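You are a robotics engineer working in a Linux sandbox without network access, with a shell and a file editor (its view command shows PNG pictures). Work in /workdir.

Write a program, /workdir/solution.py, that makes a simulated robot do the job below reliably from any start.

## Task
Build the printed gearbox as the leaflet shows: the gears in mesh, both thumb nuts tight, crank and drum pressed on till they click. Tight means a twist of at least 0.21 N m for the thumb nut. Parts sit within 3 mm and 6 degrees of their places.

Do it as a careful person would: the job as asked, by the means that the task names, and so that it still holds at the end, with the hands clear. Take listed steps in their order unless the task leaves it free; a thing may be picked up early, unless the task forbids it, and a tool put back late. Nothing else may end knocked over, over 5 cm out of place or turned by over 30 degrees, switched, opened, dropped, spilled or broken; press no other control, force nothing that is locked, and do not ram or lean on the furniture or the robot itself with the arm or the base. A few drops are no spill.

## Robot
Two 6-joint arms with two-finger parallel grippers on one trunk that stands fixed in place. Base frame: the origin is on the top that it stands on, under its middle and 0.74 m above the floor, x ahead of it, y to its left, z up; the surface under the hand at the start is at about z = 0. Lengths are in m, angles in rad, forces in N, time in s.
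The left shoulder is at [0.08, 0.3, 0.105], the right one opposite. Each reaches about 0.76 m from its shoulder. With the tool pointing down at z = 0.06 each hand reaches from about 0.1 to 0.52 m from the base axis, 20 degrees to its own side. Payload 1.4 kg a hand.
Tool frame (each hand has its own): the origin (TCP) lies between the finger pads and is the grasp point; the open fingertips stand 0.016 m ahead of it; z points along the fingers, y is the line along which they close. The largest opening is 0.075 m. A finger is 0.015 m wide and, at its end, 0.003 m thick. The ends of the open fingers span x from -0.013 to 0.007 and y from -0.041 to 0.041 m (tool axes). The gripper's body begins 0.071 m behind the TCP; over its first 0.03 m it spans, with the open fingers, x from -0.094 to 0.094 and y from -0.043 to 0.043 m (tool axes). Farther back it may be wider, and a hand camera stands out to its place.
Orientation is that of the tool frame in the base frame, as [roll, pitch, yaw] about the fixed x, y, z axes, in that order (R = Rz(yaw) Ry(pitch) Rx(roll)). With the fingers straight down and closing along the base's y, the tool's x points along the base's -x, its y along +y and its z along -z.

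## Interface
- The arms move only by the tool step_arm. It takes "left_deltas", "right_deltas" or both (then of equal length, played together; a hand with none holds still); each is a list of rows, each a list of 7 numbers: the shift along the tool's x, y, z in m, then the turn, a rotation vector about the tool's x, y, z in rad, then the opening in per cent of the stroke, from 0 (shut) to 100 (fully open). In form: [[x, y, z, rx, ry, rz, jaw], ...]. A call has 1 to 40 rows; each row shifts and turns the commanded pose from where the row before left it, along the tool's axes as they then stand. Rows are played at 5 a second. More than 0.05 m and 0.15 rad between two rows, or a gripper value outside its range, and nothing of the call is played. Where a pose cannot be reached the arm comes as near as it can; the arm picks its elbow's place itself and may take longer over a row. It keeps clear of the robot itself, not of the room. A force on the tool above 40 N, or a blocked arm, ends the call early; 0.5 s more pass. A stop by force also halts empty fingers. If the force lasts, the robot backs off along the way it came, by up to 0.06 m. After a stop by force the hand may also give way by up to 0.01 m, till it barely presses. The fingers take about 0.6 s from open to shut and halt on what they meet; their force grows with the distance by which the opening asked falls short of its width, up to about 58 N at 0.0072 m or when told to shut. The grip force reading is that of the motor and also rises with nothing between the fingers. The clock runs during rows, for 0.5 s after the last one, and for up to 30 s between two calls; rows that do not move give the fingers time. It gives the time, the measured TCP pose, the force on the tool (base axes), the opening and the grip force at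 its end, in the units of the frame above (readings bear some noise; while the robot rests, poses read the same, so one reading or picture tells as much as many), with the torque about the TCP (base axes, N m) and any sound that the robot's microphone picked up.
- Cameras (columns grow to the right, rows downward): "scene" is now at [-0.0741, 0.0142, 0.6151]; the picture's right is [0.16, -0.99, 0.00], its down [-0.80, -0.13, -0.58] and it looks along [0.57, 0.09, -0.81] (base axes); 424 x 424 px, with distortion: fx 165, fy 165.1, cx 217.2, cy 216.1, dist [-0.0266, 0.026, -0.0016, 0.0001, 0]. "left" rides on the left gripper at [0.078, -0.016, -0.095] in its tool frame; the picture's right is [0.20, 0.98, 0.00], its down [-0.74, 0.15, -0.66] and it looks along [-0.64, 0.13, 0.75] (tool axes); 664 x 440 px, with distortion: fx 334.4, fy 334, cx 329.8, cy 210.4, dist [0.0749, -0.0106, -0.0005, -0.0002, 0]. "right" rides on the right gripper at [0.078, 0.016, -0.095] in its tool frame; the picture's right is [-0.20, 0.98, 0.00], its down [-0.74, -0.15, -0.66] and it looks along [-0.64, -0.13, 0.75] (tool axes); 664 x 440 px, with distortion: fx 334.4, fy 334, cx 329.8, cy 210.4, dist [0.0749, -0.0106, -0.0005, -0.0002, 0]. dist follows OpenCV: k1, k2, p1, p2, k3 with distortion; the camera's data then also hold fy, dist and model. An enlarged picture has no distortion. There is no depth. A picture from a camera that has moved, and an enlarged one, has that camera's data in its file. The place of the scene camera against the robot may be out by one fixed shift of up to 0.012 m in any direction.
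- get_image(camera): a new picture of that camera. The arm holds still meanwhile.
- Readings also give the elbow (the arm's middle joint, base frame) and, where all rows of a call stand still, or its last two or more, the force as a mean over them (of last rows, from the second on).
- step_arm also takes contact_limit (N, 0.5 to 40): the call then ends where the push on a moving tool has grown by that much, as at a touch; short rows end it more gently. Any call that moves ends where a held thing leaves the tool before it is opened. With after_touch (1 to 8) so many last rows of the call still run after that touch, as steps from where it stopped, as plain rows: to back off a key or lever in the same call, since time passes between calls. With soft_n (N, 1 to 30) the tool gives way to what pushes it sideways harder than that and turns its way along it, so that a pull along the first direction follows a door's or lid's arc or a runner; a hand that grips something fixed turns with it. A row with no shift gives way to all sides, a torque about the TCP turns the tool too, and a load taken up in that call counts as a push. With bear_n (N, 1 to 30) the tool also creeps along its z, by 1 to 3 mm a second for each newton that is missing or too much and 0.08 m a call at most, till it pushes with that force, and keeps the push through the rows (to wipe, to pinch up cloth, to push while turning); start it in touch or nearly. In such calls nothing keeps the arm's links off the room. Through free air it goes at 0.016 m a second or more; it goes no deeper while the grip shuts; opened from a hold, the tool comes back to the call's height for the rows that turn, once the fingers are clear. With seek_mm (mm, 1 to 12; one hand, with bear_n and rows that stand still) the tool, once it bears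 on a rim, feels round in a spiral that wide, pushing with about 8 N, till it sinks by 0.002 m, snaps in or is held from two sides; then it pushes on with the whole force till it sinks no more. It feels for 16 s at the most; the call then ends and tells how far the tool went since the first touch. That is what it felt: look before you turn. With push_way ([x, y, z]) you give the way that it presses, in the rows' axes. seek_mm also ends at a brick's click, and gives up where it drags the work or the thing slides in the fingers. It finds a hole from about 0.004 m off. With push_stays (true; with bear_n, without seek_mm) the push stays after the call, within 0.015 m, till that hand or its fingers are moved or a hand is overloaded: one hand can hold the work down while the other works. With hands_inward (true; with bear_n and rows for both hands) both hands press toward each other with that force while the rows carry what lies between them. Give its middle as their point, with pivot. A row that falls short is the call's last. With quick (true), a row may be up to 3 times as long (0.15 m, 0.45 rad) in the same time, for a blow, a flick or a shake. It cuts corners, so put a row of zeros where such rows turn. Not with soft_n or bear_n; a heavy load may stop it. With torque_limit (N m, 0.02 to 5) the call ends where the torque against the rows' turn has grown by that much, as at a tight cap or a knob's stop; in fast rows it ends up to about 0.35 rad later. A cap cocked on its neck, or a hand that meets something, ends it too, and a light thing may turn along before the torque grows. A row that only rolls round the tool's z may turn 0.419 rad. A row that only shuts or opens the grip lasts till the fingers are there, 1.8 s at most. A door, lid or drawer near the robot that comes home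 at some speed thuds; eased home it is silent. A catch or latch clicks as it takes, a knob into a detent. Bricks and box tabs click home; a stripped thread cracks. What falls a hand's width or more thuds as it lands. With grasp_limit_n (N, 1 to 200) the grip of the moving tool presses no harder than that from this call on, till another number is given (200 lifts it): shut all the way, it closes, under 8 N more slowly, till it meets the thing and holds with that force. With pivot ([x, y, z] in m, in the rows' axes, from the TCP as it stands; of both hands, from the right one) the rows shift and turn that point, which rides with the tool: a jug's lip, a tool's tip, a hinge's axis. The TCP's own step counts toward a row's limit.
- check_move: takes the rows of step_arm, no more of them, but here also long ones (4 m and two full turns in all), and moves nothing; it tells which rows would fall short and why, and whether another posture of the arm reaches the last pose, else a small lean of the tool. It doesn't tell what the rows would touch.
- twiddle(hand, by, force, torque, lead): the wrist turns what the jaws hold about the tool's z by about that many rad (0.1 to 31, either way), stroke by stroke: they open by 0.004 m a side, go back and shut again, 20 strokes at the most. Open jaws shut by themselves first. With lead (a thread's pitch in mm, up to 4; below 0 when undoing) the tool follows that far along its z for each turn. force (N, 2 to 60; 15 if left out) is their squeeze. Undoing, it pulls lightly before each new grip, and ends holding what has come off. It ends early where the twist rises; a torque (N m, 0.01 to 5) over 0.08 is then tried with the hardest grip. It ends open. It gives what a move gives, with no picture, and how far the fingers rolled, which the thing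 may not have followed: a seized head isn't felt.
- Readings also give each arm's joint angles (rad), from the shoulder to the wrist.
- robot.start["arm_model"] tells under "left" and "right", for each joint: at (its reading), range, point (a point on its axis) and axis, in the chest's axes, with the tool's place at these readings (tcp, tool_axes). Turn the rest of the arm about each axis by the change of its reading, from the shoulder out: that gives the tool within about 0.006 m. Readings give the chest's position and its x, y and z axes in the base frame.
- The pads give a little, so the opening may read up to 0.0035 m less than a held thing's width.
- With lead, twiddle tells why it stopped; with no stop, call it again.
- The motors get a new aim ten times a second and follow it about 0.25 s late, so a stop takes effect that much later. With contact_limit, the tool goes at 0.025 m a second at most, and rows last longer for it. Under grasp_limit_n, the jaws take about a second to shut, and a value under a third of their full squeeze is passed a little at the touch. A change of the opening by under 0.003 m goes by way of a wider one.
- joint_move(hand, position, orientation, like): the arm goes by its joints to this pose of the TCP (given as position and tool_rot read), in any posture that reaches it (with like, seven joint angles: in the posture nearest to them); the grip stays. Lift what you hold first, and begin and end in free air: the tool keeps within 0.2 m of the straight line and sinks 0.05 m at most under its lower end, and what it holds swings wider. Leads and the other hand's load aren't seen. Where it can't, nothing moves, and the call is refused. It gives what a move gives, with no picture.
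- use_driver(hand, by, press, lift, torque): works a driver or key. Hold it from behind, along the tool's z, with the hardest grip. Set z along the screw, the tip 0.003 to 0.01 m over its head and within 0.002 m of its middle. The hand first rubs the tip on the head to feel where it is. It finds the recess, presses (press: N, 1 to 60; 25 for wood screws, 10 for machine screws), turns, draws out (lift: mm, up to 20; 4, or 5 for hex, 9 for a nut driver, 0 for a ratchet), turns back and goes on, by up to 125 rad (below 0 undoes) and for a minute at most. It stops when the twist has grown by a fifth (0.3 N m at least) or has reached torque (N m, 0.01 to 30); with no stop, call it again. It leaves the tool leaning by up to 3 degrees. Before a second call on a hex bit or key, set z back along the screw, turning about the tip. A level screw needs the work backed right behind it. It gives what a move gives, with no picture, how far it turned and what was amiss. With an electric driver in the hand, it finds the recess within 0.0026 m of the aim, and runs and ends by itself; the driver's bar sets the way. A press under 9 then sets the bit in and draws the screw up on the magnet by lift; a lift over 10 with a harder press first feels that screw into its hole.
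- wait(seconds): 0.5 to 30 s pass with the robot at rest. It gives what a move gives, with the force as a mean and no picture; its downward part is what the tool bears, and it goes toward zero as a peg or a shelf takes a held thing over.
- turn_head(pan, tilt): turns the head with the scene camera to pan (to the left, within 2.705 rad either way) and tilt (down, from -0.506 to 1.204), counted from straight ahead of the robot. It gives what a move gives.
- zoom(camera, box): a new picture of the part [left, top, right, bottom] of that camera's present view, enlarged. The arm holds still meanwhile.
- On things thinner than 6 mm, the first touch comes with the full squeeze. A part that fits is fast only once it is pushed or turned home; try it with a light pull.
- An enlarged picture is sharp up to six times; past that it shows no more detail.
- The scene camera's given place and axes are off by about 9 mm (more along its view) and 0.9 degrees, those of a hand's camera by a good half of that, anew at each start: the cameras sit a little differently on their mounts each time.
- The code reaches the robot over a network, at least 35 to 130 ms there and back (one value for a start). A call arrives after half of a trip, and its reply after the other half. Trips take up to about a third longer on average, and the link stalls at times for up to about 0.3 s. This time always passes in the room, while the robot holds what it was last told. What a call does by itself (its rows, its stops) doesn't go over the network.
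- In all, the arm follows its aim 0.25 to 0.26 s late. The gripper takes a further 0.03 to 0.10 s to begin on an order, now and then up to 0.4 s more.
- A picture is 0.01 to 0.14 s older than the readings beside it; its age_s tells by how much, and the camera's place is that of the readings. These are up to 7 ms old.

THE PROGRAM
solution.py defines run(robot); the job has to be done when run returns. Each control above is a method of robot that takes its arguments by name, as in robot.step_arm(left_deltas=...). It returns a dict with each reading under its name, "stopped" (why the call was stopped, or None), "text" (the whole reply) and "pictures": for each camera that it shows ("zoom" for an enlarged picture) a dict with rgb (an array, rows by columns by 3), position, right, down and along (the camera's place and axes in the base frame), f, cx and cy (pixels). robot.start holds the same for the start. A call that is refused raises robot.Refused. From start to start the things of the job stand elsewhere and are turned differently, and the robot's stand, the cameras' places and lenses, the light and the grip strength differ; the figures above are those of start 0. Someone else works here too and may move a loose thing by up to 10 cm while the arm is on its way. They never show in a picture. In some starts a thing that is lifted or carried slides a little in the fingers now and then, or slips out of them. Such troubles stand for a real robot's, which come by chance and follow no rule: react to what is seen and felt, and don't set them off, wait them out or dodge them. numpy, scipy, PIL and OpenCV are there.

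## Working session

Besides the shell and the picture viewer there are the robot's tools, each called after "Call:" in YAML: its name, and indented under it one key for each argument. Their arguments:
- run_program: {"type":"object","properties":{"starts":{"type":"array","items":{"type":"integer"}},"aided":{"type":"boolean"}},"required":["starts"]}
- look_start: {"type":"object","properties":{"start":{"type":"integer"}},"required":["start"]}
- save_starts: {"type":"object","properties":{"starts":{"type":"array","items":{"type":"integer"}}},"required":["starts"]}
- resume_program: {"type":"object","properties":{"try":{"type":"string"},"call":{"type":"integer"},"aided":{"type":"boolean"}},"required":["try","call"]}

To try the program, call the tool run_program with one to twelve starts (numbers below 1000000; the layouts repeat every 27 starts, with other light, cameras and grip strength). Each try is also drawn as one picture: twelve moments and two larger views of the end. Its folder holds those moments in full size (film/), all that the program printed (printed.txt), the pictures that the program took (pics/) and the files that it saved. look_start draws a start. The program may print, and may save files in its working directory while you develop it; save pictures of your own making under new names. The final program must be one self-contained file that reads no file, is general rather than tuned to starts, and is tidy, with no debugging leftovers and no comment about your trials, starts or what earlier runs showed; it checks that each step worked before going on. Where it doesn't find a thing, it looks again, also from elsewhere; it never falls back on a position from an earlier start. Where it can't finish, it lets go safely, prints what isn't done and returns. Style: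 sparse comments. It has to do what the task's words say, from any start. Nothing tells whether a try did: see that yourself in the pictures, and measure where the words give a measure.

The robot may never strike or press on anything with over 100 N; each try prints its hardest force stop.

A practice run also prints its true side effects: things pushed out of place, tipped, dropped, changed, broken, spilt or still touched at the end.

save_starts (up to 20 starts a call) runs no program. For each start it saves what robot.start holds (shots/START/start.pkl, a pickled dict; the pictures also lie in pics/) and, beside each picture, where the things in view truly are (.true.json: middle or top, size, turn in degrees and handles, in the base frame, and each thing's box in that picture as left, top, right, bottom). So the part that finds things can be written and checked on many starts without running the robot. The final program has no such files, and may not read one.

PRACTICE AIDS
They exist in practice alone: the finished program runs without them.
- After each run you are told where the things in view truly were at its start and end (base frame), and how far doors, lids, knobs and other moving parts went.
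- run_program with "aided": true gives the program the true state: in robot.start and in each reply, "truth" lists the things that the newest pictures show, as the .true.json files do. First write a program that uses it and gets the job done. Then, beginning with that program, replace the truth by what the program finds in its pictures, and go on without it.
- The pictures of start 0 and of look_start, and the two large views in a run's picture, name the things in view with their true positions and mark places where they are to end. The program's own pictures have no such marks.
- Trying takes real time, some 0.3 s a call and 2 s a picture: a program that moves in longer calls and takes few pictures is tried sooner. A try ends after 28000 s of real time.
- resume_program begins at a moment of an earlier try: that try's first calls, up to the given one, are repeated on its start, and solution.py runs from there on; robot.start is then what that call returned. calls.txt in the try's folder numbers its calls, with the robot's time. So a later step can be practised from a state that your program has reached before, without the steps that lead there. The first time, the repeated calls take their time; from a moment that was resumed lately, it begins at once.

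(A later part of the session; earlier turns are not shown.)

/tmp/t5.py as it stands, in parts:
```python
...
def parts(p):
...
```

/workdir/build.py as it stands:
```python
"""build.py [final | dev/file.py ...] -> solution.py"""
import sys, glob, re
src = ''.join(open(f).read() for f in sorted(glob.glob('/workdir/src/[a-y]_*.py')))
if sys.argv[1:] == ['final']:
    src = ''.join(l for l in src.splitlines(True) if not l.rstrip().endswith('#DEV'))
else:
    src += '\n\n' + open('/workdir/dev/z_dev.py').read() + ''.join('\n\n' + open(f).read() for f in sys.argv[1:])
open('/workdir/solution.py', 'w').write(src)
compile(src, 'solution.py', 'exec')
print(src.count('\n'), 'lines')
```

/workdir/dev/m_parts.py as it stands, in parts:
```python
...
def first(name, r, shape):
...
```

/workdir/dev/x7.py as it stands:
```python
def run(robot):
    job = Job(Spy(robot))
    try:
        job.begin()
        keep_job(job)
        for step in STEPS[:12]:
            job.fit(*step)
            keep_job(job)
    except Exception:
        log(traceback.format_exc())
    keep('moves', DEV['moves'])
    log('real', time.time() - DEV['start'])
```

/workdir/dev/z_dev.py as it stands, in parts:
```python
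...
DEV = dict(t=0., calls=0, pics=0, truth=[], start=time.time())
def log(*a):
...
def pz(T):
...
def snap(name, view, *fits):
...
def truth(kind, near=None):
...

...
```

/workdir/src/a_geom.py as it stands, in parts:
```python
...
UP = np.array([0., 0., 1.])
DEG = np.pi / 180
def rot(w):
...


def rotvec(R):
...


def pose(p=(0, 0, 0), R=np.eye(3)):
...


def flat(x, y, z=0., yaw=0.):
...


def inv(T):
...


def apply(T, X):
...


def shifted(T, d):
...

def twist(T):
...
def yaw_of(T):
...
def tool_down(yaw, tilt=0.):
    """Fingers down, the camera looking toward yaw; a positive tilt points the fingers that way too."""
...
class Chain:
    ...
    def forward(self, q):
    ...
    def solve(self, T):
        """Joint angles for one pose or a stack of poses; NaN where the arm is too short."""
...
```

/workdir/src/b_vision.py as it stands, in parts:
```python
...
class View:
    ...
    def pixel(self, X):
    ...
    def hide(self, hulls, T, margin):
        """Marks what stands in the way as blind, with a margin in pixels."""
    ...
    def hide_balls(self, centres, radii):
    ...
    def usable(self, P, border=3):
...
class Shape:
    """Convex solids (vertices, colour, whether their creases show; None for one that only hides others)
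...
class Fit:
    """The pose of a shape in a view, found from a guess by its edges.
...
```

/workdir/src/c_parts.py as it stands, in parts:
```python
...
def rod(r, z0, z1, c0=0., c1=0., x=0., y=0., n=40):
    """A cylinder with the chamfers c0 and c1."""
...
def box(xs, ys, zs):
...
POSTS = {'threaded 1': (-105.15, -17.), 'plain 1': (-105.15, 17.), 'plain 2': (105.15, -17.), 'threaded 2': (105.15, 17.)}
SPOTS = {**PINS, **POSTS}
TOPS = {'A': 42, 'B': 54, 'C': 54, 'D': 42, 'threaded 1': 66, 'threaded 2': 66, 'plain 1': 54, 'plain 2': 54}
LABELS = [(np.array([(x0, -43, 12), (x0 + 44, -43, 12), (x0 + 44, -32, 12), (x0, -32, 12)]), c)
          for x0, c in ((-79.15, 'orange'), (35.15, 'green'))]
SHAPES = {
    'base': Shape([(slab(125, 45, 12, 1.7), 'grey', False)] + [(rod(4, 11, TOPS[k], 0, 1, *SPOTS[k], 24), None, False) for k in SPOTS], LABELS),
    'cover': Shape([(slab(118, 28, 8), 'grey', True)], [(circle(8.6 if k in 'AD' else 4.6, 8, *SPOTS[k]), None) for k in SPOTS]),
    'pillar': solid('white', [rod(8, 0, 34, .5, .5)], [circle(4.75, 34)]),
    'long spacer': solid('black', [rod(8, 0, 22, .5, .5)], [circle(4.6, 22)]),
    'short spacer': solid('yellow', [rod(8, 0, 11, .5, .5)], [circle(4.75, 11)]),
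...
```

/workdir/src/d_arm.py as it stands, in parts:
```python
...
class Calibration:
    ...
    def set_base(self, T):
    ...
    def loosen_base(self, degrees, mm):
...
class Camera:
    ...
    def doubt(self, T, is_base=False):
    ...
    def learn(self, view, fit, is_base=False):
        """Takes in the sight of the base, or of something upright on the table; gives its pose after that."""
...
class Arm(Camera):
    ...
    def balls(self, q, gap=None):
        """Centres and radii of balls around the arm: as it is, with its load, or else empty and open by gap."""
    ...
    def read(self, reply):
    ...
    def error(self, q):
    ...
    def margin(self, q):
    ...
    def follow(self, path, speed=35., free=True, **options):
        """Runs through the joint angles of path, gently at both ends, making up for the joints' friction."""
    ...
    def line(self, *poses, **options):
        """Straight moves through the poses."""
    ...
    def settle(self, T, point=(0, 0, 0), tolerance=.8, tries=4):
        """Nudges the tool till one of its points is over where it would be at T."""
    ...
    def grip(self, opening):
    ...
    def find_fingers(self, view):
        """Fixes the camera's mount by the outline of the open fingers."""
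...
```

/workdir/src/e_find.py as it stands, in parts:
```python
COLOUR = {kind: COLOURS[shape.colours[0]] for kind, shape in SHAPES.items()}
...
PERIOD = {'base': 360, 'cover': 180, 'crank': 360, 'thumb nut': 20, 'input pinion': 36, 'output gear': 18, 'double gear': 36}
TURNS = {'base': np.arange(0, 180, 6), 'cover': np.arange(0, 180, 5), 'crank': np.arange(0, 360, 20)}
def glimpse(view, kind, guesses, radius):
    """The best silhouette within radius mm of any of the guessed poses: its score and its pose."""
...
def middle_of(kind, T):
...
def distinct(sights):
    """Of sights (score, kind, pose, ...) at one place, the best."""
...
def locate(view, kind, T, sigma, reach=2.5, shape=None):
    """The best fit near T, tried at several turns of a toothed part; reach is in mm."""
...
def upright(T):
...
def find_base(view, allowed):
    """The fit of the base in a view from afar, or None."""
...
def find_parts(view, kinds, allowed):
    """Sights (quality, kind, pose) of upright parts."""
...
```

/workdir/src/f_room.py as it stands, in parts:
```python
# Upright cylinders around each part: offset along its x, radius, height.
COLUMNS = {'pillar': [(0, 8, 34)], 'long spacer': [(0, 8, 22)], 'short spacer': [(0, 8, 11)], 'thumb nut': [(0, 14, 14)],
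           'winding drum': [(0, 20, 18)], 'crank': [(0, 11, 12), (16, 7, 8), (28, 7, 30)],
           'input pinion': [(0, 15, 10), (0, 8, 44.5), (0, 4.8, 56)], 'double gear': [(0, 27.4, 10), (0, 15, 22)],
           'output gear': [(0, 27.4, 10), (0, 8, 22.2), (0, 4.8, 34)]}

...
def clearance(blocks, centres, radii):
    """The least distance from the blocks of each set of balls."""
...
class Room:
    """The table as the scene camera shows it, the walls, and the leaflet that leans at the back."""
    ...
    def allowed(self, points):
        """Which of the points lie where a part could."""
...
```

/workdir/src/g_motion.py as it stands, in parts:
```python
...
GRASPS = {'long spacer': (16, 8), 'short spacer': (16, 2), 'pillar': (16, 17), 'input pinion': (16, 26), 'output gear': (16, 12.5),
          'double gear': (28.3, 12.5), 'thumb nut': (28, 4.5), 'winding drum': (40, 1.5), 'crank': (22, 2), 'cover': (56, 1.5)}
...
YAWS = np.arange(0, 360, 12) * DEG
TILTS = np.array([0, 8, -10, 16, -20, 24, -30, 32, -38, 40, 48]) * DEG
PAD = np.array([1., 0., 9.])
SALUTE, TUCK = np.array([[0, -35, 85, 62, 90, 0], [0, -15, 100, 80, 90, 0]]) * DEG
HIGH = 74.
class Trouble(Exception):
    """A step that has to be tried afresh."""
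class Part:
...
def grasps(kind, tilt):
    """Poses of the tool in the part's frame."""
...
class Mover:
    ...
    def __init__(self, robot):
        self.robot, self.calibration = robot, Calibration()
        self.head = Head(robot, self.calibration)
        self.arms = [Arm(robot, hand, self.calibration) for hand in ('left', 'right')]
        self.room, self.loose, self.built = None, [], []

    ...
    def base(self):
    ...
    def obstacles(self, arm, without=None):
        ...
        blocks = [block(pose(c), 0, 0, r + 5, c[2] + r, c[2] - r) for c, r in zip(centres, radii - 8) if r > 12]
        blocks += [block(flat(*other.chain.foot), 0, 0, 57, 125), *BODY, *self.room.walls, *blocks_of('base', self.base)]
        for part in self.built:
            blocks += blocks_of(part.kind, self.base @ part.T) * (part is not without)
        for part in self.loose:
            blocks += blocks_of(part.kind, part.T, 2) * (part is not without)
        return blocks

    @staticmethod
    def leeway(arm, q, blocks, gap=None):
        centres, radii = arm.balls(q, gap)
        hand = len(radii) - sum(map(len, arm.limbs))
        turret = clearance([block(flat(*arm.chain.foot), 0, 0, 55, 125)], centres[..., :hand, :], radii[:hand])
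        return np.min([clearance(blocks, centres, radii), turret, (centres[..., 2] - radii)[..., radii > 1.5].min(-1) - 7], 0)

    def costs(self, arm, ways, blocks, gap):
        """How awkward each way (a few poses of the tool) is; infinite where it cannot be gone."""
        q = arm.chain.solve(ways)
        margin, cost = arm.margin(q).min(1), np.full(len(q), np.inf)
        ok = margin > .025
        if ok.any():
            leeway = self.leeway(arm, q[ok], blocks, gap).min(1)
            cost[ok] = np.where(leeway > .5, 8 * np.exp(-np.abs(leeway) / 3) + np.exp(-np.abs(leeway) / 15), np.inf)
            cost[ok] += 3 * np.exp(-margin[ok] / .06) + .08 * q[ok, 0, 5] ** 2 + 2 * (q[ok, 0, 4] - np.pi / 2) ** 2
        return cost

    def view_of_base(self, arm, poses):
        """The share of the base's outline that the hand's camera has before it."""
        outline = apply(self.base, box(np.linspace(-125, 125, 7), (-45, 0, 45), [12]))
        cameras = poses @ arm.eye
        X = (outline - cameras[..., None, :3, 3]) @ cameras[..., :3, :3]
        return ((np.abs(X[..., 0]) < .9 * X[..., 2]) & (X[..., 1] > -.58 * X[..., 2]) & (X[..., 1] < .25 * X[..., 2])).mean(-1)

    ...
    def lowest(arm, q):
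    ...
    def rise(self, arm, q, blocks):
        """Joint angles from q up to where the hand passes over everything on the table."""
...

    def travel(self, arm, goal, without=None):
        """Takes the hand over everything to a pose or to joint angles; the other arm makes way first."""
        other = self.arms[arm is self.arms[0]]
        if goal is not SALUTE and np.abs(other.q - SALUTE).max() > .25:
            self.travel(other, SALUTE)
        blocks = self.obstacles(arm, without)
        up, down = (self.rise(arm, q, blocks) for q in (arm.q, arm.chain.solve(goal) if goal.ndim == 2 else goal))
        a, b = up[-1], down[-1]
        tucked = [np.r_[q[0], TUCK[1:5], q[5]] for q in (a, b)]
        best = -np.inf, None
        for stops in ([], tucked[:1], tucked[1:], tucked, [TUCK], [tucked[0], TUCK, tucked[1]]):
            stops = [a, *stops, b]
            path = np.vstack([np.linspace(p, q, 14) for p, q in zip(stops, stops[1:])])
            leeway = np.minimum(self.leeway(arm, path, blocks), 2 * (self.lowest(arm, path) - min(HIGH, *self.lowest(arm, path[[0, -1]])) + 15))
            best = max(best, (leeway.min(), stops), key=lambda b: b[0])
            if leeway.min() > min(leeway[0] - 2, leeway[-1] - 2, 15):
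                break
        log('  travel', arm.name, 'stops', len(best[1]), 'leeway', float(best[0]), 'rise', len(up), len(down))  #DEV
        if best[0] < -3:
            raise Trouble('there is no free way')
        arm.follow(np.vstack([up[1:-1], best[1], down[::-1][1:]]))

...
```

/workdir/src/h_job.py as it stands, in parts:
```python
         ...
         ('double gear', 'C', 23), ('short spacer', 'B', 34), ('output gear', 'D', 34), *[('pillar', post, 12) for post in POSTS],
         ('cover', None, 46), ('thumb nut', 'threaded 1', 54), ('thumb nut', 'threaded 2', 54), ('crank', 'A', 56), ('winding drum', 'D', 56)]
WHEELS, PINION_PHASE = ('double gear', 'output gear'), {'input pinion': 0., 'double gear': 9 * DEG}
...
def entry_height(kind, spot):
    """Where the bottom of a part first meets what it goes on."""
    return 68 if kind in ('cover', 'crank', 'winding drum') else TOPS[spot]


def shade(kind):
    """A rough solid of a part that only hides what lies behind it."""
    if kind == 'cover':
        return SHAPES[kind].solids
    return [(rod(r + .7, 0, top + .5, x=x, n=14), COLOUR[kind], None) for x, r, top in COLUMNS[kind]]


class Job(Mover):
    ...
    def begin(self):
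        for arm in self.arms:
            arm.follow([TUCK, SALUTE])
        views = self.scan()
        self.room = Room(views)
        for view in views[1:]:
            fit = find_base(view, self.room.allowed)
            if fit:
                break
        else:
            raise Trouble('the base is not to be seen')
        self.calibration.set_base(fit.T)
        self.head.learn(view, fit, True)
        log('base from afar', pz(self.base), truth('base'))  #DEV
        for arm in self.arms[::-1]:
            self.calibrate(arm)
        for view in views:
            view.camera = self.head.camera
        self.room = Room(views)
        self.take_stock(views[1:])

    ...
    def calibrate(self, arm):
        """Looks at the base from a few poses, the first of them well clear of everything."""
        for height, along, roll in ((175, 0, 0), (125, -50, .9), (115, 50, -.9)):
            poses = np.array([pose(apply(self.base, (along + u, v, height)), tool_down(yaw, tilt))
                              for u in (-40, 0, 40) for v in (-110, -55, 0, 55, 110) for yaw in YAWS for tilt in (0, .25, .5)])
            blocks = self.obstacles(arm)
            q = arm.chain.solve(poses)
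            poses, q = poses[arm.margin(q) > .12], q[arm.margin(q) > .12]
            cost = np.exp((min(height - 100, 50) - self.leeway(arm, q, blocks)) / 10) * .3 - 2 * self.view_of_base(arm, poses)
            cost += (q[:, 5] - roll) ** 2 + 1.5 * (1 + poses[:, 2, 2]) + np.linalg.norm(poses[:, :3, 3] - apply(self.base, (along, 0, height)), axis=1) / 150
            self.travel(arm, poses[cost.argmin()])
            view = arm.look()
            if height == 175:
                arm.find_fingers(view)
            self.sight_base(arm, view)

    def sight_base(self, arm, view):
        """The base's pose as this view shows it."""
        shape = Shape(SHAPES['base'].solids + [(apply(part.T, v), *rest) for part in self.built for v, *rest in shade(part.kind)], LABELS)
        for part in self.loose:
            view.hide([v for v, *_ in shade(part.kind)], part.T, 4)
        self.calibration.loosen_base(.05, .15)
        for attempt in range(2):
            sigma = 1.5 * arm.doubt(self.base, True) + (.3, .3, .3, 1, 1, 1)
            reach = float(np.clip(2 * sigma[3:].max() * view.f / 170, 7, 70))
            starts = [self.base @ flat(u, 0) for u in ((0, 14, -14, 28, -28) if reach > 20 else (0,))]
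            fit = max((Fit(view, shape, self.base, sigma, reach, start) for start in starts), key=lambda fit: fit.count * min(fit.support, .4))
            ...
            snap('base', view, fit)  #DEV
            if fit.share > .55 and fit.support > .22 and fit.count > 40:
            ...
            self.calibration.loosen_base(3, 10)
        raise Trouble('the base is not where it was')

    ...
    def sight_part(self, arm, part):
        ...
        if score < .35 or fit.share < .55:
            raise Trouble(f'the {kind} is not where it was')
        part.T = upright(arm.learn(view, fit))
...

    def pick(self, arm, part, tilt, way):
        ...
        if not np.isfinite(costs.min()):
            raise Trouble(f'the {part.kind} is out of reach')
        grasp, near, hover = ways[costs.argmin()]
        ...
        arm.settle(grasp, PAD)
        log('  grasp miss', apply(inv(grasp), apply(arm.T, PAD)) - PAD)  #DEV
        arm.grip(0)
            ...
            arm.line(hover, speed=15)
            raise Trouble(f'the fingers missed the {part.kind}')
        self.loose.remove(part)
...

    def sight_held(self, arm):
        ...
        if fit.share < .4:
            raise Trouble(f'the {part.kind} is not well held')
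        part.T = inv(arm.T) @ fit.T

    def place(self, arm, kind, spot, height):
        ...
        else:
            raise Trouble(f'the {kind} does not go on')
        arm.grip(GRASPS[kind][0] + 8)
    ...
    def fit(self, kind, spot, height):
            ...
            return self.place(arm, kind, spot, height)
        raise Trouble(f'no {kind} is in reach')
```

```bash
cd /workdir; python3 - <<'E'
p='src/g_motion.py'; s=open(p).read()
s=s.replace("self.room, self.loose, self.built = None, [], []","self.room, self.loose, self.built, self.shunned = None, [], [], []")
s=s.replace('''            cost[ok] += 3 * np.exp(-margin[ok] / .06) + .08 * q[ok, 0, 5] ** 2 + 2 * (q[ok, 0, 4] - np.pi / 2) ** 2
        return cost
''','''            cost[ok] += 3 * np.exp(-margin[ok] / .06) + .08 * q[ok, 0, 5] ** 2 + 2 * (q[ok, 0, 4] - np.pi / 2) ** 2
        for culprit, T in self.shunned:
            apart = np.linalg.norm((ways[:, 0] - T)[:, :3] * (1, 1, 1, 1 / 80), axis=(1, 2))
            cost += 4 * np.exp(-(apart / .35) ** 2) * (culprit is arm)
        return cost
''')
a=s.index('    def view_of_base'); b=s.index('    @staticmethod\n    def lowest')
s=s[:a]+'''    @staticmethod
    def in_view(arm, poses, points):
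        """Which points the hand's camera has before it, clear of the fingers, from each pose."""
        cameras = poses @ arm.eye
        X = (points - cameras[..., None, :3, 3]) @ cameras[..., :3, :3]
        return (np.abs(X[..., 0]) < .9 * X[..., 2]) & (X[..., 1] > -.58 * X[..., 2]) & (X[..., 1] < .25 * X[..., 2]) & (X[..., 2] < 420)

    def view_of_base(self, arm, poses):
        return self.in_view(arm, poses, apply(self.base, box(np.linspace(-125, 125, 7), (-45, 0, 45), [12]))).mean(-1)

'''+s[b:]
a=s.index('    def travel(')
s=s[:a]+'''    def travel(self, arm, goal, then=()):
        """Takes the hand over everything to a pose or to joint angles, if it can go on from there to the
        poses in then. The other arm makes way first."""
        other = self.arms[arm is self.arms[0]]
        if goal is not SALUTE and np.abs(other.q - SALUTE).max() > .25:
            self.travel(other, SALUTE)
        blocks = self.obstacles(arm)
        up, down = (self.rise(arm, q, blocks) for q in (arm.q, arm.chain.solve(goal) if goal.ndim == 2 else goal))
        a, b = up[-1], down[-1]
        tucked = [np.r_[q[0], TUCK[1:5], q[5]] for q in (a, b)]
        routes = []
        for stops in ([], tucked[:1], tucked[1:], tucked, [TUCK], [tucked[0], TUCK, tucked[1]]):
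            stops = [a, *stops, b]
            path = np.vstack([np.linspace(p, q, 14) for p, q in zip(stops, stops[1:])])
            leeway = np.minimum(self.leeway(arm, path, blocks), 2 * (self.lowest(arm, path) - min(HIGH, *self.lowest(arm, path[[0, -1]])) + 15))
            lack = max(min(leeway[0] - 2, leeway[-1] - 2, 15) - leeway.min(), 0)
            if leeway.min() > min(leeway[0] - 2, -3):
                routes.append((lack, np.vstack([up[1:-1], stops, down[::-1][1:]]), path[::len(path) // 24 + 1]))
            if routes and lack == 0 and self.may_go(arm, [*up[1:], *routes[-1][2], *down[::-1], *map(arm.chain.solve, then)]):
                return arm.follow(routes[-1][1])
        for lack, path, samples in sorted(routes, key=lambda route: route[0]):
            if lack > 0 and self.may_go(arm, [*up[1:], *samples, *down[::-1], *map(arm.chain.solve, then)]):
                log('  tight travel', float(lack))  #DEV
                return arm.follow(path)
        self.shunned += [(arm, T) for T in then[-1:]]
        raise Trouble('there is no free way')

    def may_go(self, arm, path):
        """Whether the robot's own body allows a path of joint angles."""
        rows = arm.rows(arm.chain.forward(np.array([q - arm.error(q) for q in path[-40:]])))[0]
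        try:
            text = self.robot.check_move(**{arm.name + '_deltas': rows})['text']
        except self.robot.Refused as refusal:
            log('  check refused', refusal)  #DEV
            return True
        log('  check', len(rows), text[:300] if 'every row' not in text else 'ok')  #DEV
        return 'would meet' not in text
'''
open(p,'w').write(s)
E
cat > src/h_stock.py <<'E'


# The leaflet's order: the part, its pin or post, and the height of its seat.
STEPS = [('long spacer', 'D', 12), ('short spacer', 'C', 12), ('input pinion', 'A', 12), ('double gear', 'B', 12),
         ('double gear', 'C', 23), ('short spacer', 'B', 34), ('output gear', 'D', 34), *[('pillar', post, 12) for post in POSTS],
         ('cover', None, 46), ('thumb nut', 'threaded 1', 54), ('thumb nut', 'threaded 2', 54), ('crank', 'A', 56), ('winding drum', 'D', 56)]
TILES = [(300, 130), (60, 130), (540, 130), (300, -190), (300, 450), (60, -190), (60, 450), (540, -190), (540, 450)]


def shade(kind):
    """A rough solid of a part that only hides what lies behind it."""
    if kind == 'cover':
        return SHAPES[kind].solids
    return [(rod(r + .7, 0, top + .5, x=x, n=14), COLOUR[kind], None) for x, r, top in COLUMNS[kind]]


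class Surveyor(Mover):
    """Finds the base and the loose parts."""
    stale = False

    def scan(self):
        views = [self.head.look()] + [self.head.look((*tile, 0), 215) for tile in TILES]
        for arm in self.arms:
            centres, radii = arm.balls(arm.q, 75)
            for view in views:
                view.hide_balls(centres, radii * .9 + 3)
        return views

    def spot_base(self, views):
        for view in views[1:]:
            fit = find_base(view, self.room.allowed)
            if fit:
                self.calibration.set_base(fit.T)
                self.head.learn(view, fit, True)
                log('base from afar', pz(self.base), truth('base'))  #DEV
                return
        raise Trouble('the base is not to be seen')

    def begin(self):
        for arm in self.arms:
            arm.follow([TUCK, SALUTE])
        views = self.scan()
        self.room = Room(views)
        self.spot_base(views)
        for arm in self.arms[::-1]:
            self.calibrate(arm)
        for view in views:
            view.camera = self.head.camera
        self.room = Room(views)
        self.take_stock(views[1:])
        self.search()

    def survey(self):
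        """Looks the whole table over afresh."""
        for arm in self.arms:
            self.travel(arm, SALUTE)
        views = self.scan()
        if self.calibration.cover[-1, -1] > 25:
            self.spot_base(views)
        self.loose = [part for part in self.loose if not any(view.usable(view.pixel(middle_of(part.kind, part.T))) for view in views)]
        self.take_stock(views[1:])
        self.stale = False
        self.search()

    def missing(self):
        kinds = [step[0] for step in STEPS]
        for part in self.built + self.loose + [arm.held for arm in self.arms if arm.held]:
            kinds.remove(part.kind)
        return kinds

    def beside_base(self, points):
        return self.room.allowed(points) & (np.abs(apply(inv(self.base), points)[:, :2]) > (125, 45)).any(1)

    def take_stock(self, views):
        known = [(2, part.kind, part.T) for part in self.loose]
        for quality, kind, T in distinct(known + [s for view in views for s in find_parts(view, sorted(set(self.missing())), self.beside_base)])[len(known):]:
            if kind in self.missing():
                self.loose.append(Part(kind, T))
                log('  stock', kind, quality, pz(T), truth(kind, middle_of(kind, T)))  #DEV

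    def search(self):
        """Looks with the hands' cameras for what is missing, first where the scene camera does not see."""
        cells, seen = self.room.cells()
        need = np.where(seen, 1., 8.)
        for _ in range(10):
            if not self.missing():
                return
            log('search for', self.missing())  #DEV
            choices = []
            for arm in self.arms:
                poses = np.array([pose((*arm.chain.foot, 170) + rot(UP * bearing) @ (radius, 0, 0), tool_down(bearing + yaw, tilt))
                                  for bearing in np.arange(-135, 136, 22.5) * DEG for radius in (130, 200, 280, 350) for yaw in (-1.5, 0, 1.5) for tilt in (0, -.4)])
                q = arm.chain.solve(poses)
                ok = arm.margin(q) > .05
                ok[ok] = self.leeway(arm, q[ok], self.obstacles(arm)) > 20
                choices += [(covered @ need, arm, T, covered) for T, covered in zip(poses[ok], self.in_view(arm, poses[ok], cells))]
            _, arm, T, covered = max(choices, key=lambda choice: choice[0])
            need[covered] *= .1
            try:
                self.travel(arm, T)
            except Trouble:
                continue
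            view = arm.look()
            view.hide_balls(*[a[-19:-6] for a in arm.balls(arm.q)])
            snap('search', view)  #DEV
            self.take_stock([view])

    def calibrate(self, arm):
        """Looks at the base from a few poses, the first of them well clear of everything."""
        for height, along, roll in ((175, 0, 0), (125, -50, .9), (115, 50, -.9)):
            poses = np.array([pose(apply(self.base, (along + u, v, height)), tool_down(yaw, tilt))
                              for u in (-40, 0, 40) for v in (-110, -55, 0, 55, 110) for yaw in YAWS for tilt in (0, .25, .5)])
            blocks = self.obstacles(arm)
            q = arm.chain.solve(poses)
            poses, q = poses[arm.margin(q) > .12], q[arm.margin(q) > .12]
            cost = np.exp((min(height - 100, 50) - self.leeway(arm, q, blocks)) / 10) * .3 - 2 * self.view_of_base(arm, poses)
            cost += (q[:, 5] - roll) ** 2 + 1.5 * (1 + poses[:, 2, 2]) + np.linalg.norm(poses[:, :3, 3] - apply(self.base, (along, 0, height)), axis=1) / 150
            self.travel(arm, poses[cost.argmin()])
            view = arm.look()
            if height == 175:
                arm.find_fingers(view)
            self.sight_base(arm, view)

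    def sight_base(self, arm, view):
        """The base's pose as this view shows it."""
        shape = Shape(SHAPES['base'].solids + [(apply(part.T, v), *rest) for part in self.built for v, *rest in shade(part.kind)], LABELS)
        for part in self.loose:
            view.hide([v for v, *_ in shade(part.kind)], part.T, 4)
        if arm.held:
            view.hide(SHAPES[arm.held.kind].hulls, arm.T @ arm.held.T, 4)
        self.calibration.loosen_base(.05, .15)
        for attempt in range(2):
            sigma = 1.5 * arm.doubt(self.base, True) + (.3, .3, .3, 1, 1, 1)
            reach = float(np.clip(2 * sigma[3:].max() * view.f / 170, 7, 70))
            starts = [self.base @ flat(u, 0) for u in ((0, 14, -14, 28, -28) if reach > 20 else (0,))]
            fit = max((Fit(view, shape, self.base, sigma, reach, start) for start in starts), key=lambda fit: fit.count * min(fit.support, .4))
            log('  base', arm.name, 'sigma', sigma, 'share', fit.share, 'support', fit.support, 'n', int(fit.count), 'miss', twist(inv(self.base) @ fit.T) / np.repeat([DEG, 1], 3))  #DEV
            snap('base', view, fit)  #DEV
            if fit.share > .55 and fit.support > .22 and fit.count > 40:
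                return arm.learn(view, fit, True)
            self.calibration.loosen_base(3, 10)
        self.stale = True
        raise Trouble('the base is not where it was')

    def sight_part(self, arm, part):
        """Finds a loose part from close by; tells how far from its known place it was."""
        kind, before = part.kind, part.T
        for guess in (before, None):
            if guess is None:
                others = [(2, other.kind, other.T) for other in self.loose if other is not part]
                sights = distinct(others + find_parts(arm.look(), [kind], self.beside_base))[len(others):]
                if not sights:
                    break
                guess = sights[0][2]
            view = arm.look(middle_of(kind, guess), SHAPES[kind].radius + 28)
            score, T = glimpse(view, kind, guess @ flat(0, 0, 0, np.array([-12, 0, 12] if kind in TURNS else [0]) * DEG), 22)
            fit = locate(view, kind, T, (1.2, 1.2, 10, 5, 5, 2.5), 4)
            snap(kind, view, fit)  #DEV
            log('  sight', kind, 'score', float(score), 'share', fit.share, 'moved', fit.T[:3, 3] - part.T[:3, 3], pz(fit.T), truth(kind, middle_of(kind, fit.T)))  #DEV
            if score > .35 and fit.share > .55:
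                part.T = upright(arm.learn(view, fit))
                return np.linalg.norm((part.T - before)[:2, 3])
        self.loose.remove(part)
        self.stale = True
        raise Trouble(f'the {kind} is not where it was')
E
rm src/h_job.py
cat > src/i_job.py <<'E'


WHEELS, PINION_PHASE = ('double gear', 'output gear'), {'input pinion': 0., 'double gear': 9 * DEG}
RELAY = 5.


def entry_height(kind, spot):
    """Where the bottom of a part first meets what it goes on."""
    return 68 if kind in ('cover', 'crank', 'winding drum') else TOPS[spot]


class Job(Surveyor):
    def seat_poses(self, kind, spot, height):
        spins = np.array([0, np.pi]) if kind == 'cover' else YAWS
        if kind in WHEELS:
            # A gap of the wheel has to face a tooth of the pinion that drives it.
            driver = [part for part in self.built if part.kind in PINION_PHASE][-1]
            spins = (9 + 18 * np.arange(20)) * DEG - (yaw_of(driver.T) + PINION_PHASE[driver.kind]) / 2
        return self.base @ flat(*SPOTS.get(spot, (0, 0)), height, spins)

    def pick_costs(self, arm, part, tilt):
        """Ways down to a part, each as the grasp and two poses above it, and their costs."""
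        G = part.T @ grasps(part.kind, tilt)
        top = SHAPES[part.kind].vertices[:, 2].max() - GRASPS[part.kind][1]
        ways = np.stack([G @ flat(0, 0, -back) for back in (0, top / 2 + 4, top + 22)], 1)
        return ways, self.costs(arm, ways, self.obstacles(arm, part), min(GRASPS[part.kind][0] + 18, 75))

    def place_costs(self, arm, grasp, kind, spot, height):
        seats = self.seat_poses(kind, spot, height)
        lift = entry_height(kind, spot) - height + 11
        ways = np.stack([shifted(seats @ grasp, UP * k * lift) for k in (0, .5, 1)], 1)
        cost = self.costs(arm, ways, self.obstacles(arm), GRASPS[kind][0] + 8) + 2 * (1 - self.view_of_base(arm, ways[:, 2])) ** 2
        return seats, ways, cost + np.exp((np.arccos(-grasp[2, 2]) / DEG - 26) / 4)

    def fetch(self, kind, spot, height):
        """Picks up the part of this kind that is easiest to bring to its seat; gives the arm that holds it."""
        best = np.inf,
        for tilt in TILTS:
            for arm in self.arms * int(5 * tilt ** 2 < best[0]):
                onward = min(self.place_costs(arm, grasps(kind, tilt)[0], kind, spot, height)[2].min(), RELAY) + 5 * tilt ** 2
                for part in self.loose:
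                    if part.kind == kind and onward < best[0]:
                        ways, costs = self.pick_costs(arm, part, tilt)
                        best = min(best, (costs.min() + onward, arm, part, tilt, ways[costs.argmin()]), key=lambda plan: plan[0])
        if best[0] == np.inf:
            self.stale = True
            raise Trouble(f'no {kind} is in reach')
        log('STEP', kind, spot, best[1].name, 'cost', float(best[0]), 'tilt', best[3] / DEG, pz(best[2].T))  #DEV
        self.pick(*best[1:])
        return best[1]

    def pick(self, arm, part, tilt, way):
        width = GRASPS[part.kind][0]
        arm.opening = min(width + 18, 75)
        self.travel(arm, way[-1], way[:1])
        for look in range(5):
            moved = self.sight_part(arm, part)
            if moved > 25:
                raise Trouble(f'the {part.kind} has been moved')
            ways, costs = self.pick_costs(arm, part, tilt)
            costs += 2 * np.linalg.norm(ways[:, 0, :3, 0] - arm.T[:3, 0], axis=1)
            grasp, near, hover = ways[costs.argmin()]
            if costs.min() > 12:
                self.shunned.append((arm, way[0]))
                raise Trouble(f'the {part.kind} is out of reach')
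            if look and moved < 2.5:
                break
            arm.line(hover @ flat(0, 0, 10), speed=15)
        arm.line(near, grasp, speed=10)
        arm.settle(grasp, PAD)
        log('  grasp miss', apply(inv(grasp), apply(arm.T, PAD)) - PAD)  #DEV
        arm.grip(0)
        log('  gap', float(arm.gap), 'of', width)  #DEV
        if not width - 5 < arm.gap < width + 3:
            arm.grip(min(width + 18, 75))
            arm.line(hover, speed=15)
            self.shunned.append((arm, grasp))
            raise Trouble(f'the fingers missed the {part.kind}')
        self.loose.remove(part)
        H = inv(arm.T) @ part.T
        arm.held = Part(part.kind, shifted(H, (0, -apply(H, UP * GRASPS[part.kind][1])[1], 0)))
        arm.line(shifted(arm.T, UP * 4), hover, speed=15)

    def sight_held(self, arm):
        part = arm.held
        T = arm.T @ part.T
        view = arm.look(middle_of(part.kind, T), SHAPES[part.kind].radius + 10)
        fit = locate(view, part.kind, arm.T @ part.T, (2, 2, 8, 2, 2, 2), 3)
        snap('held', view, fit)  #DEV
        log('  held', part.kind, 'share', fit.share, 'n', int(fit.count), 'support', fit.support, 'moved', twist(inv(T) @ fit.T) / np.repeat([DEG, 1], 3), 'sd', np.sqrt(np.diag(fit.cover)) / np.repeat([DEG, 1], 3), truth(part.kind, middle_of(part.kind, fit.T)))  #DEV
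        if fit.share < .4:
            raise Trouble(f'the {part.kind} is not well held')
        part.T = inv(arm.T) @ fit.T

    def set_down(self, arm, spot, height):
        """Puts the held part on a free patch of the table from where it can be brought to its seat."""
        kind, grasp, blocks = arm.held.kind, inv(arm.held.T), self.obstacles(arm)
        cells = self.room.cells(SHAPES[kind].radius + 12)[0]
        room = clearance(blocks, cells[:, None] + 4 * UP, SHAPES[kind].radius)
        ease = np.min([((np.linalg.norm(cells[:, :2] - other.chain.foot, axis=1) - 290) / 90) ** 2 +
                       min(self.place_costs(other, grasps(kind, 0)[0], kind, spot, height)[2].min(), RELAY) for other in self.arms], 0)
        ease += np.where(room > 12, 4 * np.exp(-room / 20), np.inf)
        best = np.argsort(ease)[:16]
        rests = np.concatenate([flat(*cell[:2], 0, YAWS[::2]) for cell in cells[best]])
        ways = np.stack([shifted(rests @ grasp, UP * lift) for lift in (0, 35)], 1)
        costs = self.costs(arm, ways, blocks, GRASPS[kind][0] + 8) + np.repeat(ease[best], len(YAWS[::2]))
        if costs.min() == np.inf:
            raise Trouble(f'there is no room for the {kind}')
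        rest = rests[costs.argmin()]
        log('SET DOWN', kind, pz(rest), 'cost', float(costs.min()))  #DEV
        self.travel(arm, ways[costs.argmin(), 1], ways[costs.argmin(), :1])
        self.sight_held(arm)
        goal = rest @ inv(arm.held.T)
        arm.line(shifted(goal, UP * 8), speed=10)
        arm.line(shifted(goal, UP * -1.5), speed=6, free=False)
        self.loose.append(Part(kind, rest))
        arm.grip(GRASPS[kind][0] + 18)
        arm.line(arm.T @ flat(0, 0, -35), speed=15, free=False)

    def place(self, arm, kind, spot, height):
        seats, ways, costs = self.place_costs(arm, inv(arm.held.T), kind, spot, height)
        if costs.min() > RELAY + 1:
            self.set_down(arm, spot, height)
            return False
        seat, lift, way = inv(self.base) @ seats[costs.argmin()], entry_height(kind, spot) - height, ways[costs.argmin()]
        lookout = way[2]
        if kind == 'cover':
            sides = np.array([[shifted(way[2], self.base[:3, 1] * side)] for side in (-60, 60)])
            lookout = sides[self.costs(arm, sides, self.obstacles(arm), None).argmin(), 0]
        self.travel(arm, lookout, way[:1])
        for attempt in range(3):
            self.sight_held(arm)
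            goal = self.sight_base(arm, arm.look()) @ seat @ inv(arm.held.T)
            tip = arm.held.T[:3, 3]
            arm.line(shifted(goal, UP * (lift + 6)), speed=10)
            log('  first', apply(arm.T, tip) - apply(goal, tip), rotvec(arm.T[:3, :3] @ goal[:3, :3].T) / DEG)  #DEV
            arm.line(shifted(goal, UP * (lift + 2.5)), speed=10)
            arm.settle(shifted(goal, UP * (lift + 2.5)), tip, .7, 3)
            log('  over', apply(arm.T, tip) - apply(goal, tip), rotvec(arm.T[:3, :3] @ goal[:3, :3].T) / DEG)  #DEV
            if DEV.get('stop') == kind:  #DEV
                DEV['place'] = arm, goal, lift, tip, seat; return True  #DEV
            if self.lower(arm, goal, lift, tip):
                break
            arm.line(shifted(goal, UP * (lift + 10)), speed=10, free=False)
            if kind == 'cover':
                arm.line(lookout, speed=15)
        else:
            self.shunned.append((arm, way[0]))
            raise Trouble(f'the {kind} does not go on')
        arm.grip(GRASPS[kind][0] + 8)
        self.built.append(Part(kind, seat, spot))
        arm.line(shifted(goal, UP * (lift + 10)), speed=15, free=False)
        view = arm.look()
        T = self.sight_base(arm, view) @ seat
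        fit = locate(view, kind, T, (1, 1, 10, 1, 1, 5), 4)
        snap('seated', view, fit)  #DEV
        if PERIOD.get(kind) and fit.share > .4:
            self.built[-1].T = seat @ flat(0, 0, 0, yaw_of(inv(T) @ fit.T))
        log('  seated', kind, 'share', fit.share, 'off', twist(inv(T) @ fit.T) / np.repeat([DEG, 1], 3), truth(kind, middle_of(kind, T)))  #DEV
        return True

    def lower(self, arm, goal, lift, tip):
        for level in [*np.linspace(lift - 7, 0, int(max(lift - 7, 0) / 16) + 2)[:-1], -1.5]:
            arm.line(shifted(goal, UP * level), speed=6, free=False)
            miss = apply(arm.T, tip) - apply(goal, tip)
            log('  lower', float(level), miss, 'F', arm.force)  #DEV
            if miss[2] > max(level, 0) + 3:
                return False
        return True

    def holder(self):
        """The arm that has a part in its fingers, if any."""
        for arm in self.arms:
            if arm.held and arm.gap < GRASPS[arm.held.kind][0] * .4:
                arm.held, self.stale = None, True
        return next((arm for arm in self.arms if arm.held), None)

    def fit(self, kind, spot, height):
        count = len(self.built)
        for _ in range(12):
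            try:
                arm = self.holder()
                if self.stale:
                    self.survey()
                if len(self.built) > count or self.place(arm or self.fetch(kind, spot, height), kind, spot, height):
                    return
            except (Trouble, Stopped) as trouble:
                reason = trouble
                log('TROUBLE', repr(trouble))  #DEV
        raise Trouble(reason)
E
python3 - <<'E'
p='/workdir/src/f_room.py'; s=open(p).read()
s+='''
    def cells(self, space=0.):
        """Points all over the table that had this much bare room around them, and which were in sight."""
        index = np.argwhere(self.space[::5, ::5] >= space) * 5
        points = np.c_[self.CORNER + index * self.CELL, np.zeros(len(index))]
        keep = self.allowed(points)
        return points[keep], self.seen[tuple(index[keep].T)]
'''
open(p,'w').write(s)
E
python3 build.py dev/x7.py
```

```text
1572 lines
```

Call:
run_program:
  starts: [0,4,7]
  aided: true

```text
start 0: the program ran to its end; ended at 236 s after 185 calls; force stops 0; side effects: gb input is still touched; picture: runs/021_start0/film.png
truly, at the start (base frame, m): gearbox base middle [0.308, 0.067, 0.033], turned -85.0 degrees; pillar middle [0.174, -0.022, 0.017], turned 95.0 degrees; pillar middle [0.492, -0.255, 0.017], turned 125.0 degrees; pillar middle [0.276, -0.111, 0.017], turned -2.0 degrees; pillar middle [0.343, -0.207, 0.017], turned 146.0 degrees; short spacer middle [0.208, -0.254, 0.006], turned 43.0 degrees; long spacer middle [0.387, -0.148, 0.011], turned 50.0 degrees; double gear middle [0.205, 0.237, 0.011], turned -8.0 degrees; double gear middle [0.098, 0.067, 0.011], turned 64.0 degrees; output gear middle [0.227, 0.329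, 0.017], turned -158.0 degrees; gearbox cover middle [0.43, 0.08, 0.004], turned 81.0 degrees; thumb nut middle [0.568, -0.228, 0.007], turned 61.0 degrees; thumb nut middle [0.523, -0.107, 0.007], turned -130.0 degrees; crank middle [0.281, 0.263, 0.015], turned 4.0 degrees; winding drum middle [0.414, 0.249, 0.009], turned 68.0 degrees; burnt hot end middle [0.435, -0.365, 0.007], turned -90.0 degrees
truly, at the end (base frame, m): gearbox base middle [0.308, 0.067, 0.033], turned -85.0 degrees; pillar middle [0.174, -0.022, 0.017], turned 95.0 degrees; pillar middle [0.492, -0.255, 0.017], turned 125.0 degrees; pillar middle [0.276, -0.111, 0.017], turned -2.0 degrees; pillar middle [0.343, -0.207, 0.017], turned 146.0 degrees; short spacer middle [0.31, 0.048, 0.018], turned -126.0 degrees; short spacer middle [0.287, -0.231, 0.006], turned 118.0 degrees; long spacer middle [0.313, 0.01, 0.023], turned 121.0 degrees; double gear middle [0.205, 0.237, 0.011], turned -8.0 degrees; double gear middle [0.098, 0.067, 0.011], turned 64.0 degrees; input pinion middle [0.304, 0.125, 0.082], turned -61.0 degrees; output gear middle [0.227, 0.329, 0.017], turned -158.0 degrees; gearbox cover middle [0.43, 0.08, 0.004], turned 81.0 degrees; thumb nut middle [0.568, -0.228, 0.007], turned 61.0 degrees; thumb nut middle [0.523, -0.107, 0.007], turned -130.0 degrees; crank middle [0.281, 0.263, 0.015], turned 4.0 degrees

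start 4: the program ran to its end; ended at 37 s after 29 calls; force stops 0; side effects: none; picture: runs/021_start4/film.png
truly, at the start (base frame, m): gearbox base middle [0.328, 0.04, 0.033], turned -84.0 degrees; pillar middle [0.478, -0.211, 0.017], turned 126.0 degrees; pillar middle [0.154, -0.032, 0.017], turned -119.0 degrees; pillar middle [0.067, -0.083, 0.017], turned 66.0 degrees; pillar middle [0.124, -0.196, 0.017], turned 93.0 degrees; long spacer middle [0.304, -0.125, 0.011], turned 65.0 degrees; double gear middle [0.211, -0.013, 0.011], turned -94.0 degrees; double gear middle [0.271, 0.346, 0.011], turned -170.0 degrees; input pinion middle [0.224, 0.162, 0.028], turned -36.0 degrees; output gear middle [0.324, 0.261, 0.017], turned -92.0 degrees; gearbox cover middle [0.459, 0.09, 0.004], turned -87.0 degrees; thumb nut middle [0.149, 0.012, 0.007], turned -96.0 degrees; thumb nut middle [0.365, -0.174, 0.007], turned -129.0 degrees; crank middle [0.193, 0.075, 0.015], turned -104.0 degrees; winding drum middle [0.436, 0.263, 0.009], turned 24.0 degrees; burnt hot end middle [0.435, -0.365, 0.007], turned -90.0 degrees
truly, at the end (base frame, m): gearbox base middle [0.328, 0.04, 0.033], turned -84.0 degrees; pillar middle [0.478, -0.211, 0.017], turned 126.0 degrees; pillar middle [0.154, -0.032, 0.017], turned -119.0 degrees; pillar middle [0.067, -0.083, 0.017], turned 66.0 degrees; pillar middle [0.124, -0.196, 0.017], turned 93.0 degrees; long spacer middle [0.304, -0.125, 0.011], turned 65.0 degrees; double gear middle [0.211, -0.013, 0.011], turned -94.0 degrees; double gear middle [0.271, 0.346, 0.011], turned -170.0 degrees; input pinion middle [0.224, 0.162, 0.028], turned -36.0 degrees; output gear middle [0.324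, 0.261, 0.017], turned -92.0 degrees; gearbox cover middle [0.459, 0.09, 0.004], turned -87.0 degrees; thumb nut middle [0.149, 0.012, 0.007], turned -96.0 degrees; thumb nut middle [0.365, -0.174, 0.007], turned -129.0 degrees; crank middle [0.193, 0.075, 0.015], turned -104.0 degrees; winding drum middle [0.436, 0.263, 0.009], turned 24.0 degrees; gearbox leaflet middle [0.626, 0.073, 0.133], turned -89.0 degrees

start 7: the program ran to its end; ended at 693 s after 509 calls; force stops 0; side effects: none; picture: runs/021_start7/film.png
truly, at the start (base frame, m): gearbox base middle [0.334, 0.058, 0.033], turned -88.0 degrees; pillar middle [0.164, -0.028, 0.017], turned 106.0 degrees; pillar middle [0.191, -0.132, 0.017], turned 108.0 degrees; pillar middle [0.387, -0.307, 0.017], turned -79.0 degrees; pillar middle [0.422, -0.288, 0.017], turned 174.0 degrees; short spacer middle [0.446, -0.241, 0.006], turned 68.0 degrees; short spacer middle [0.505, -0.15, 0.006], turned -2.0 degrees; long spacer middle [0.443, -0.104, 0.011], turned -162.0 degrees; double gear middle [0.215, 0.123, 0.011], turned -81.0 degrees; double gear middle [0.281, 0.256, 0.011], turned 166.0 degrees; input pinion middle [0.201, 0.048, 0.028], turned 120.0 degrees; output gear middle [0.427, 0.251, 0.017], turned -172.0 degrees; gearbox cover middle [0.456, 0.061, 0.004], turned -94.0 degrees; thumb nut middle [0.234, -0.161, 0.007], turned 0.0 degrees; thumb nut middle [0.376, -0.135, 0.007], turned -57.0 degrees; crank middle [0.357, 0.249, 0.015], turned -119.0 degrees
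truly, at the end (base frame, m): gearbox base middle [0.334, 0.058, 0.033], turned -88.0 degrees; pillar middle [0.313, 0.162, 0.029], turned 112.0 degrees; pillar middle [0.347, 0.163, 0.029], turned 107.0 degrees; pillar middle [0.32, -0.048, 0.029], turned -125.0 degrees; short spacer middle [0.334, 0.039, 0.018], turned -176.0 degrees; double gear middle [0.333, 0.077, 0.023], turned -94.0 degrees; double gear middle [0.334, 0.039, 0.034], turned 93.0 degrees; input pinion middle [0.332, 0.115, 0.04], turned 104.0 degrees; output gear middle [0.336, 0.001, 0.051], turned -107.0 degrees; gearbox cover middle [0.472, 0.134, 0.004], turned -92.0 degrees; thumb nut middle [0.234, -0.161, 0.007], turned 0.0 degrees; thumb nut middle [0.376, -0.135, 0.007], turned -57.0 degrees; crank middle [0.357, 0.249, 0.015], turned -119.0 degrees; winding drum middle [0.363, 0.365, 0.009], turned 43.0 degrees; gearbox leaflet middle [0.634, 0.175, 0.133], turned -90.0 degrees; new hot end middle [0.305, -0.33, 0.007], turned -90.0 degrees
```

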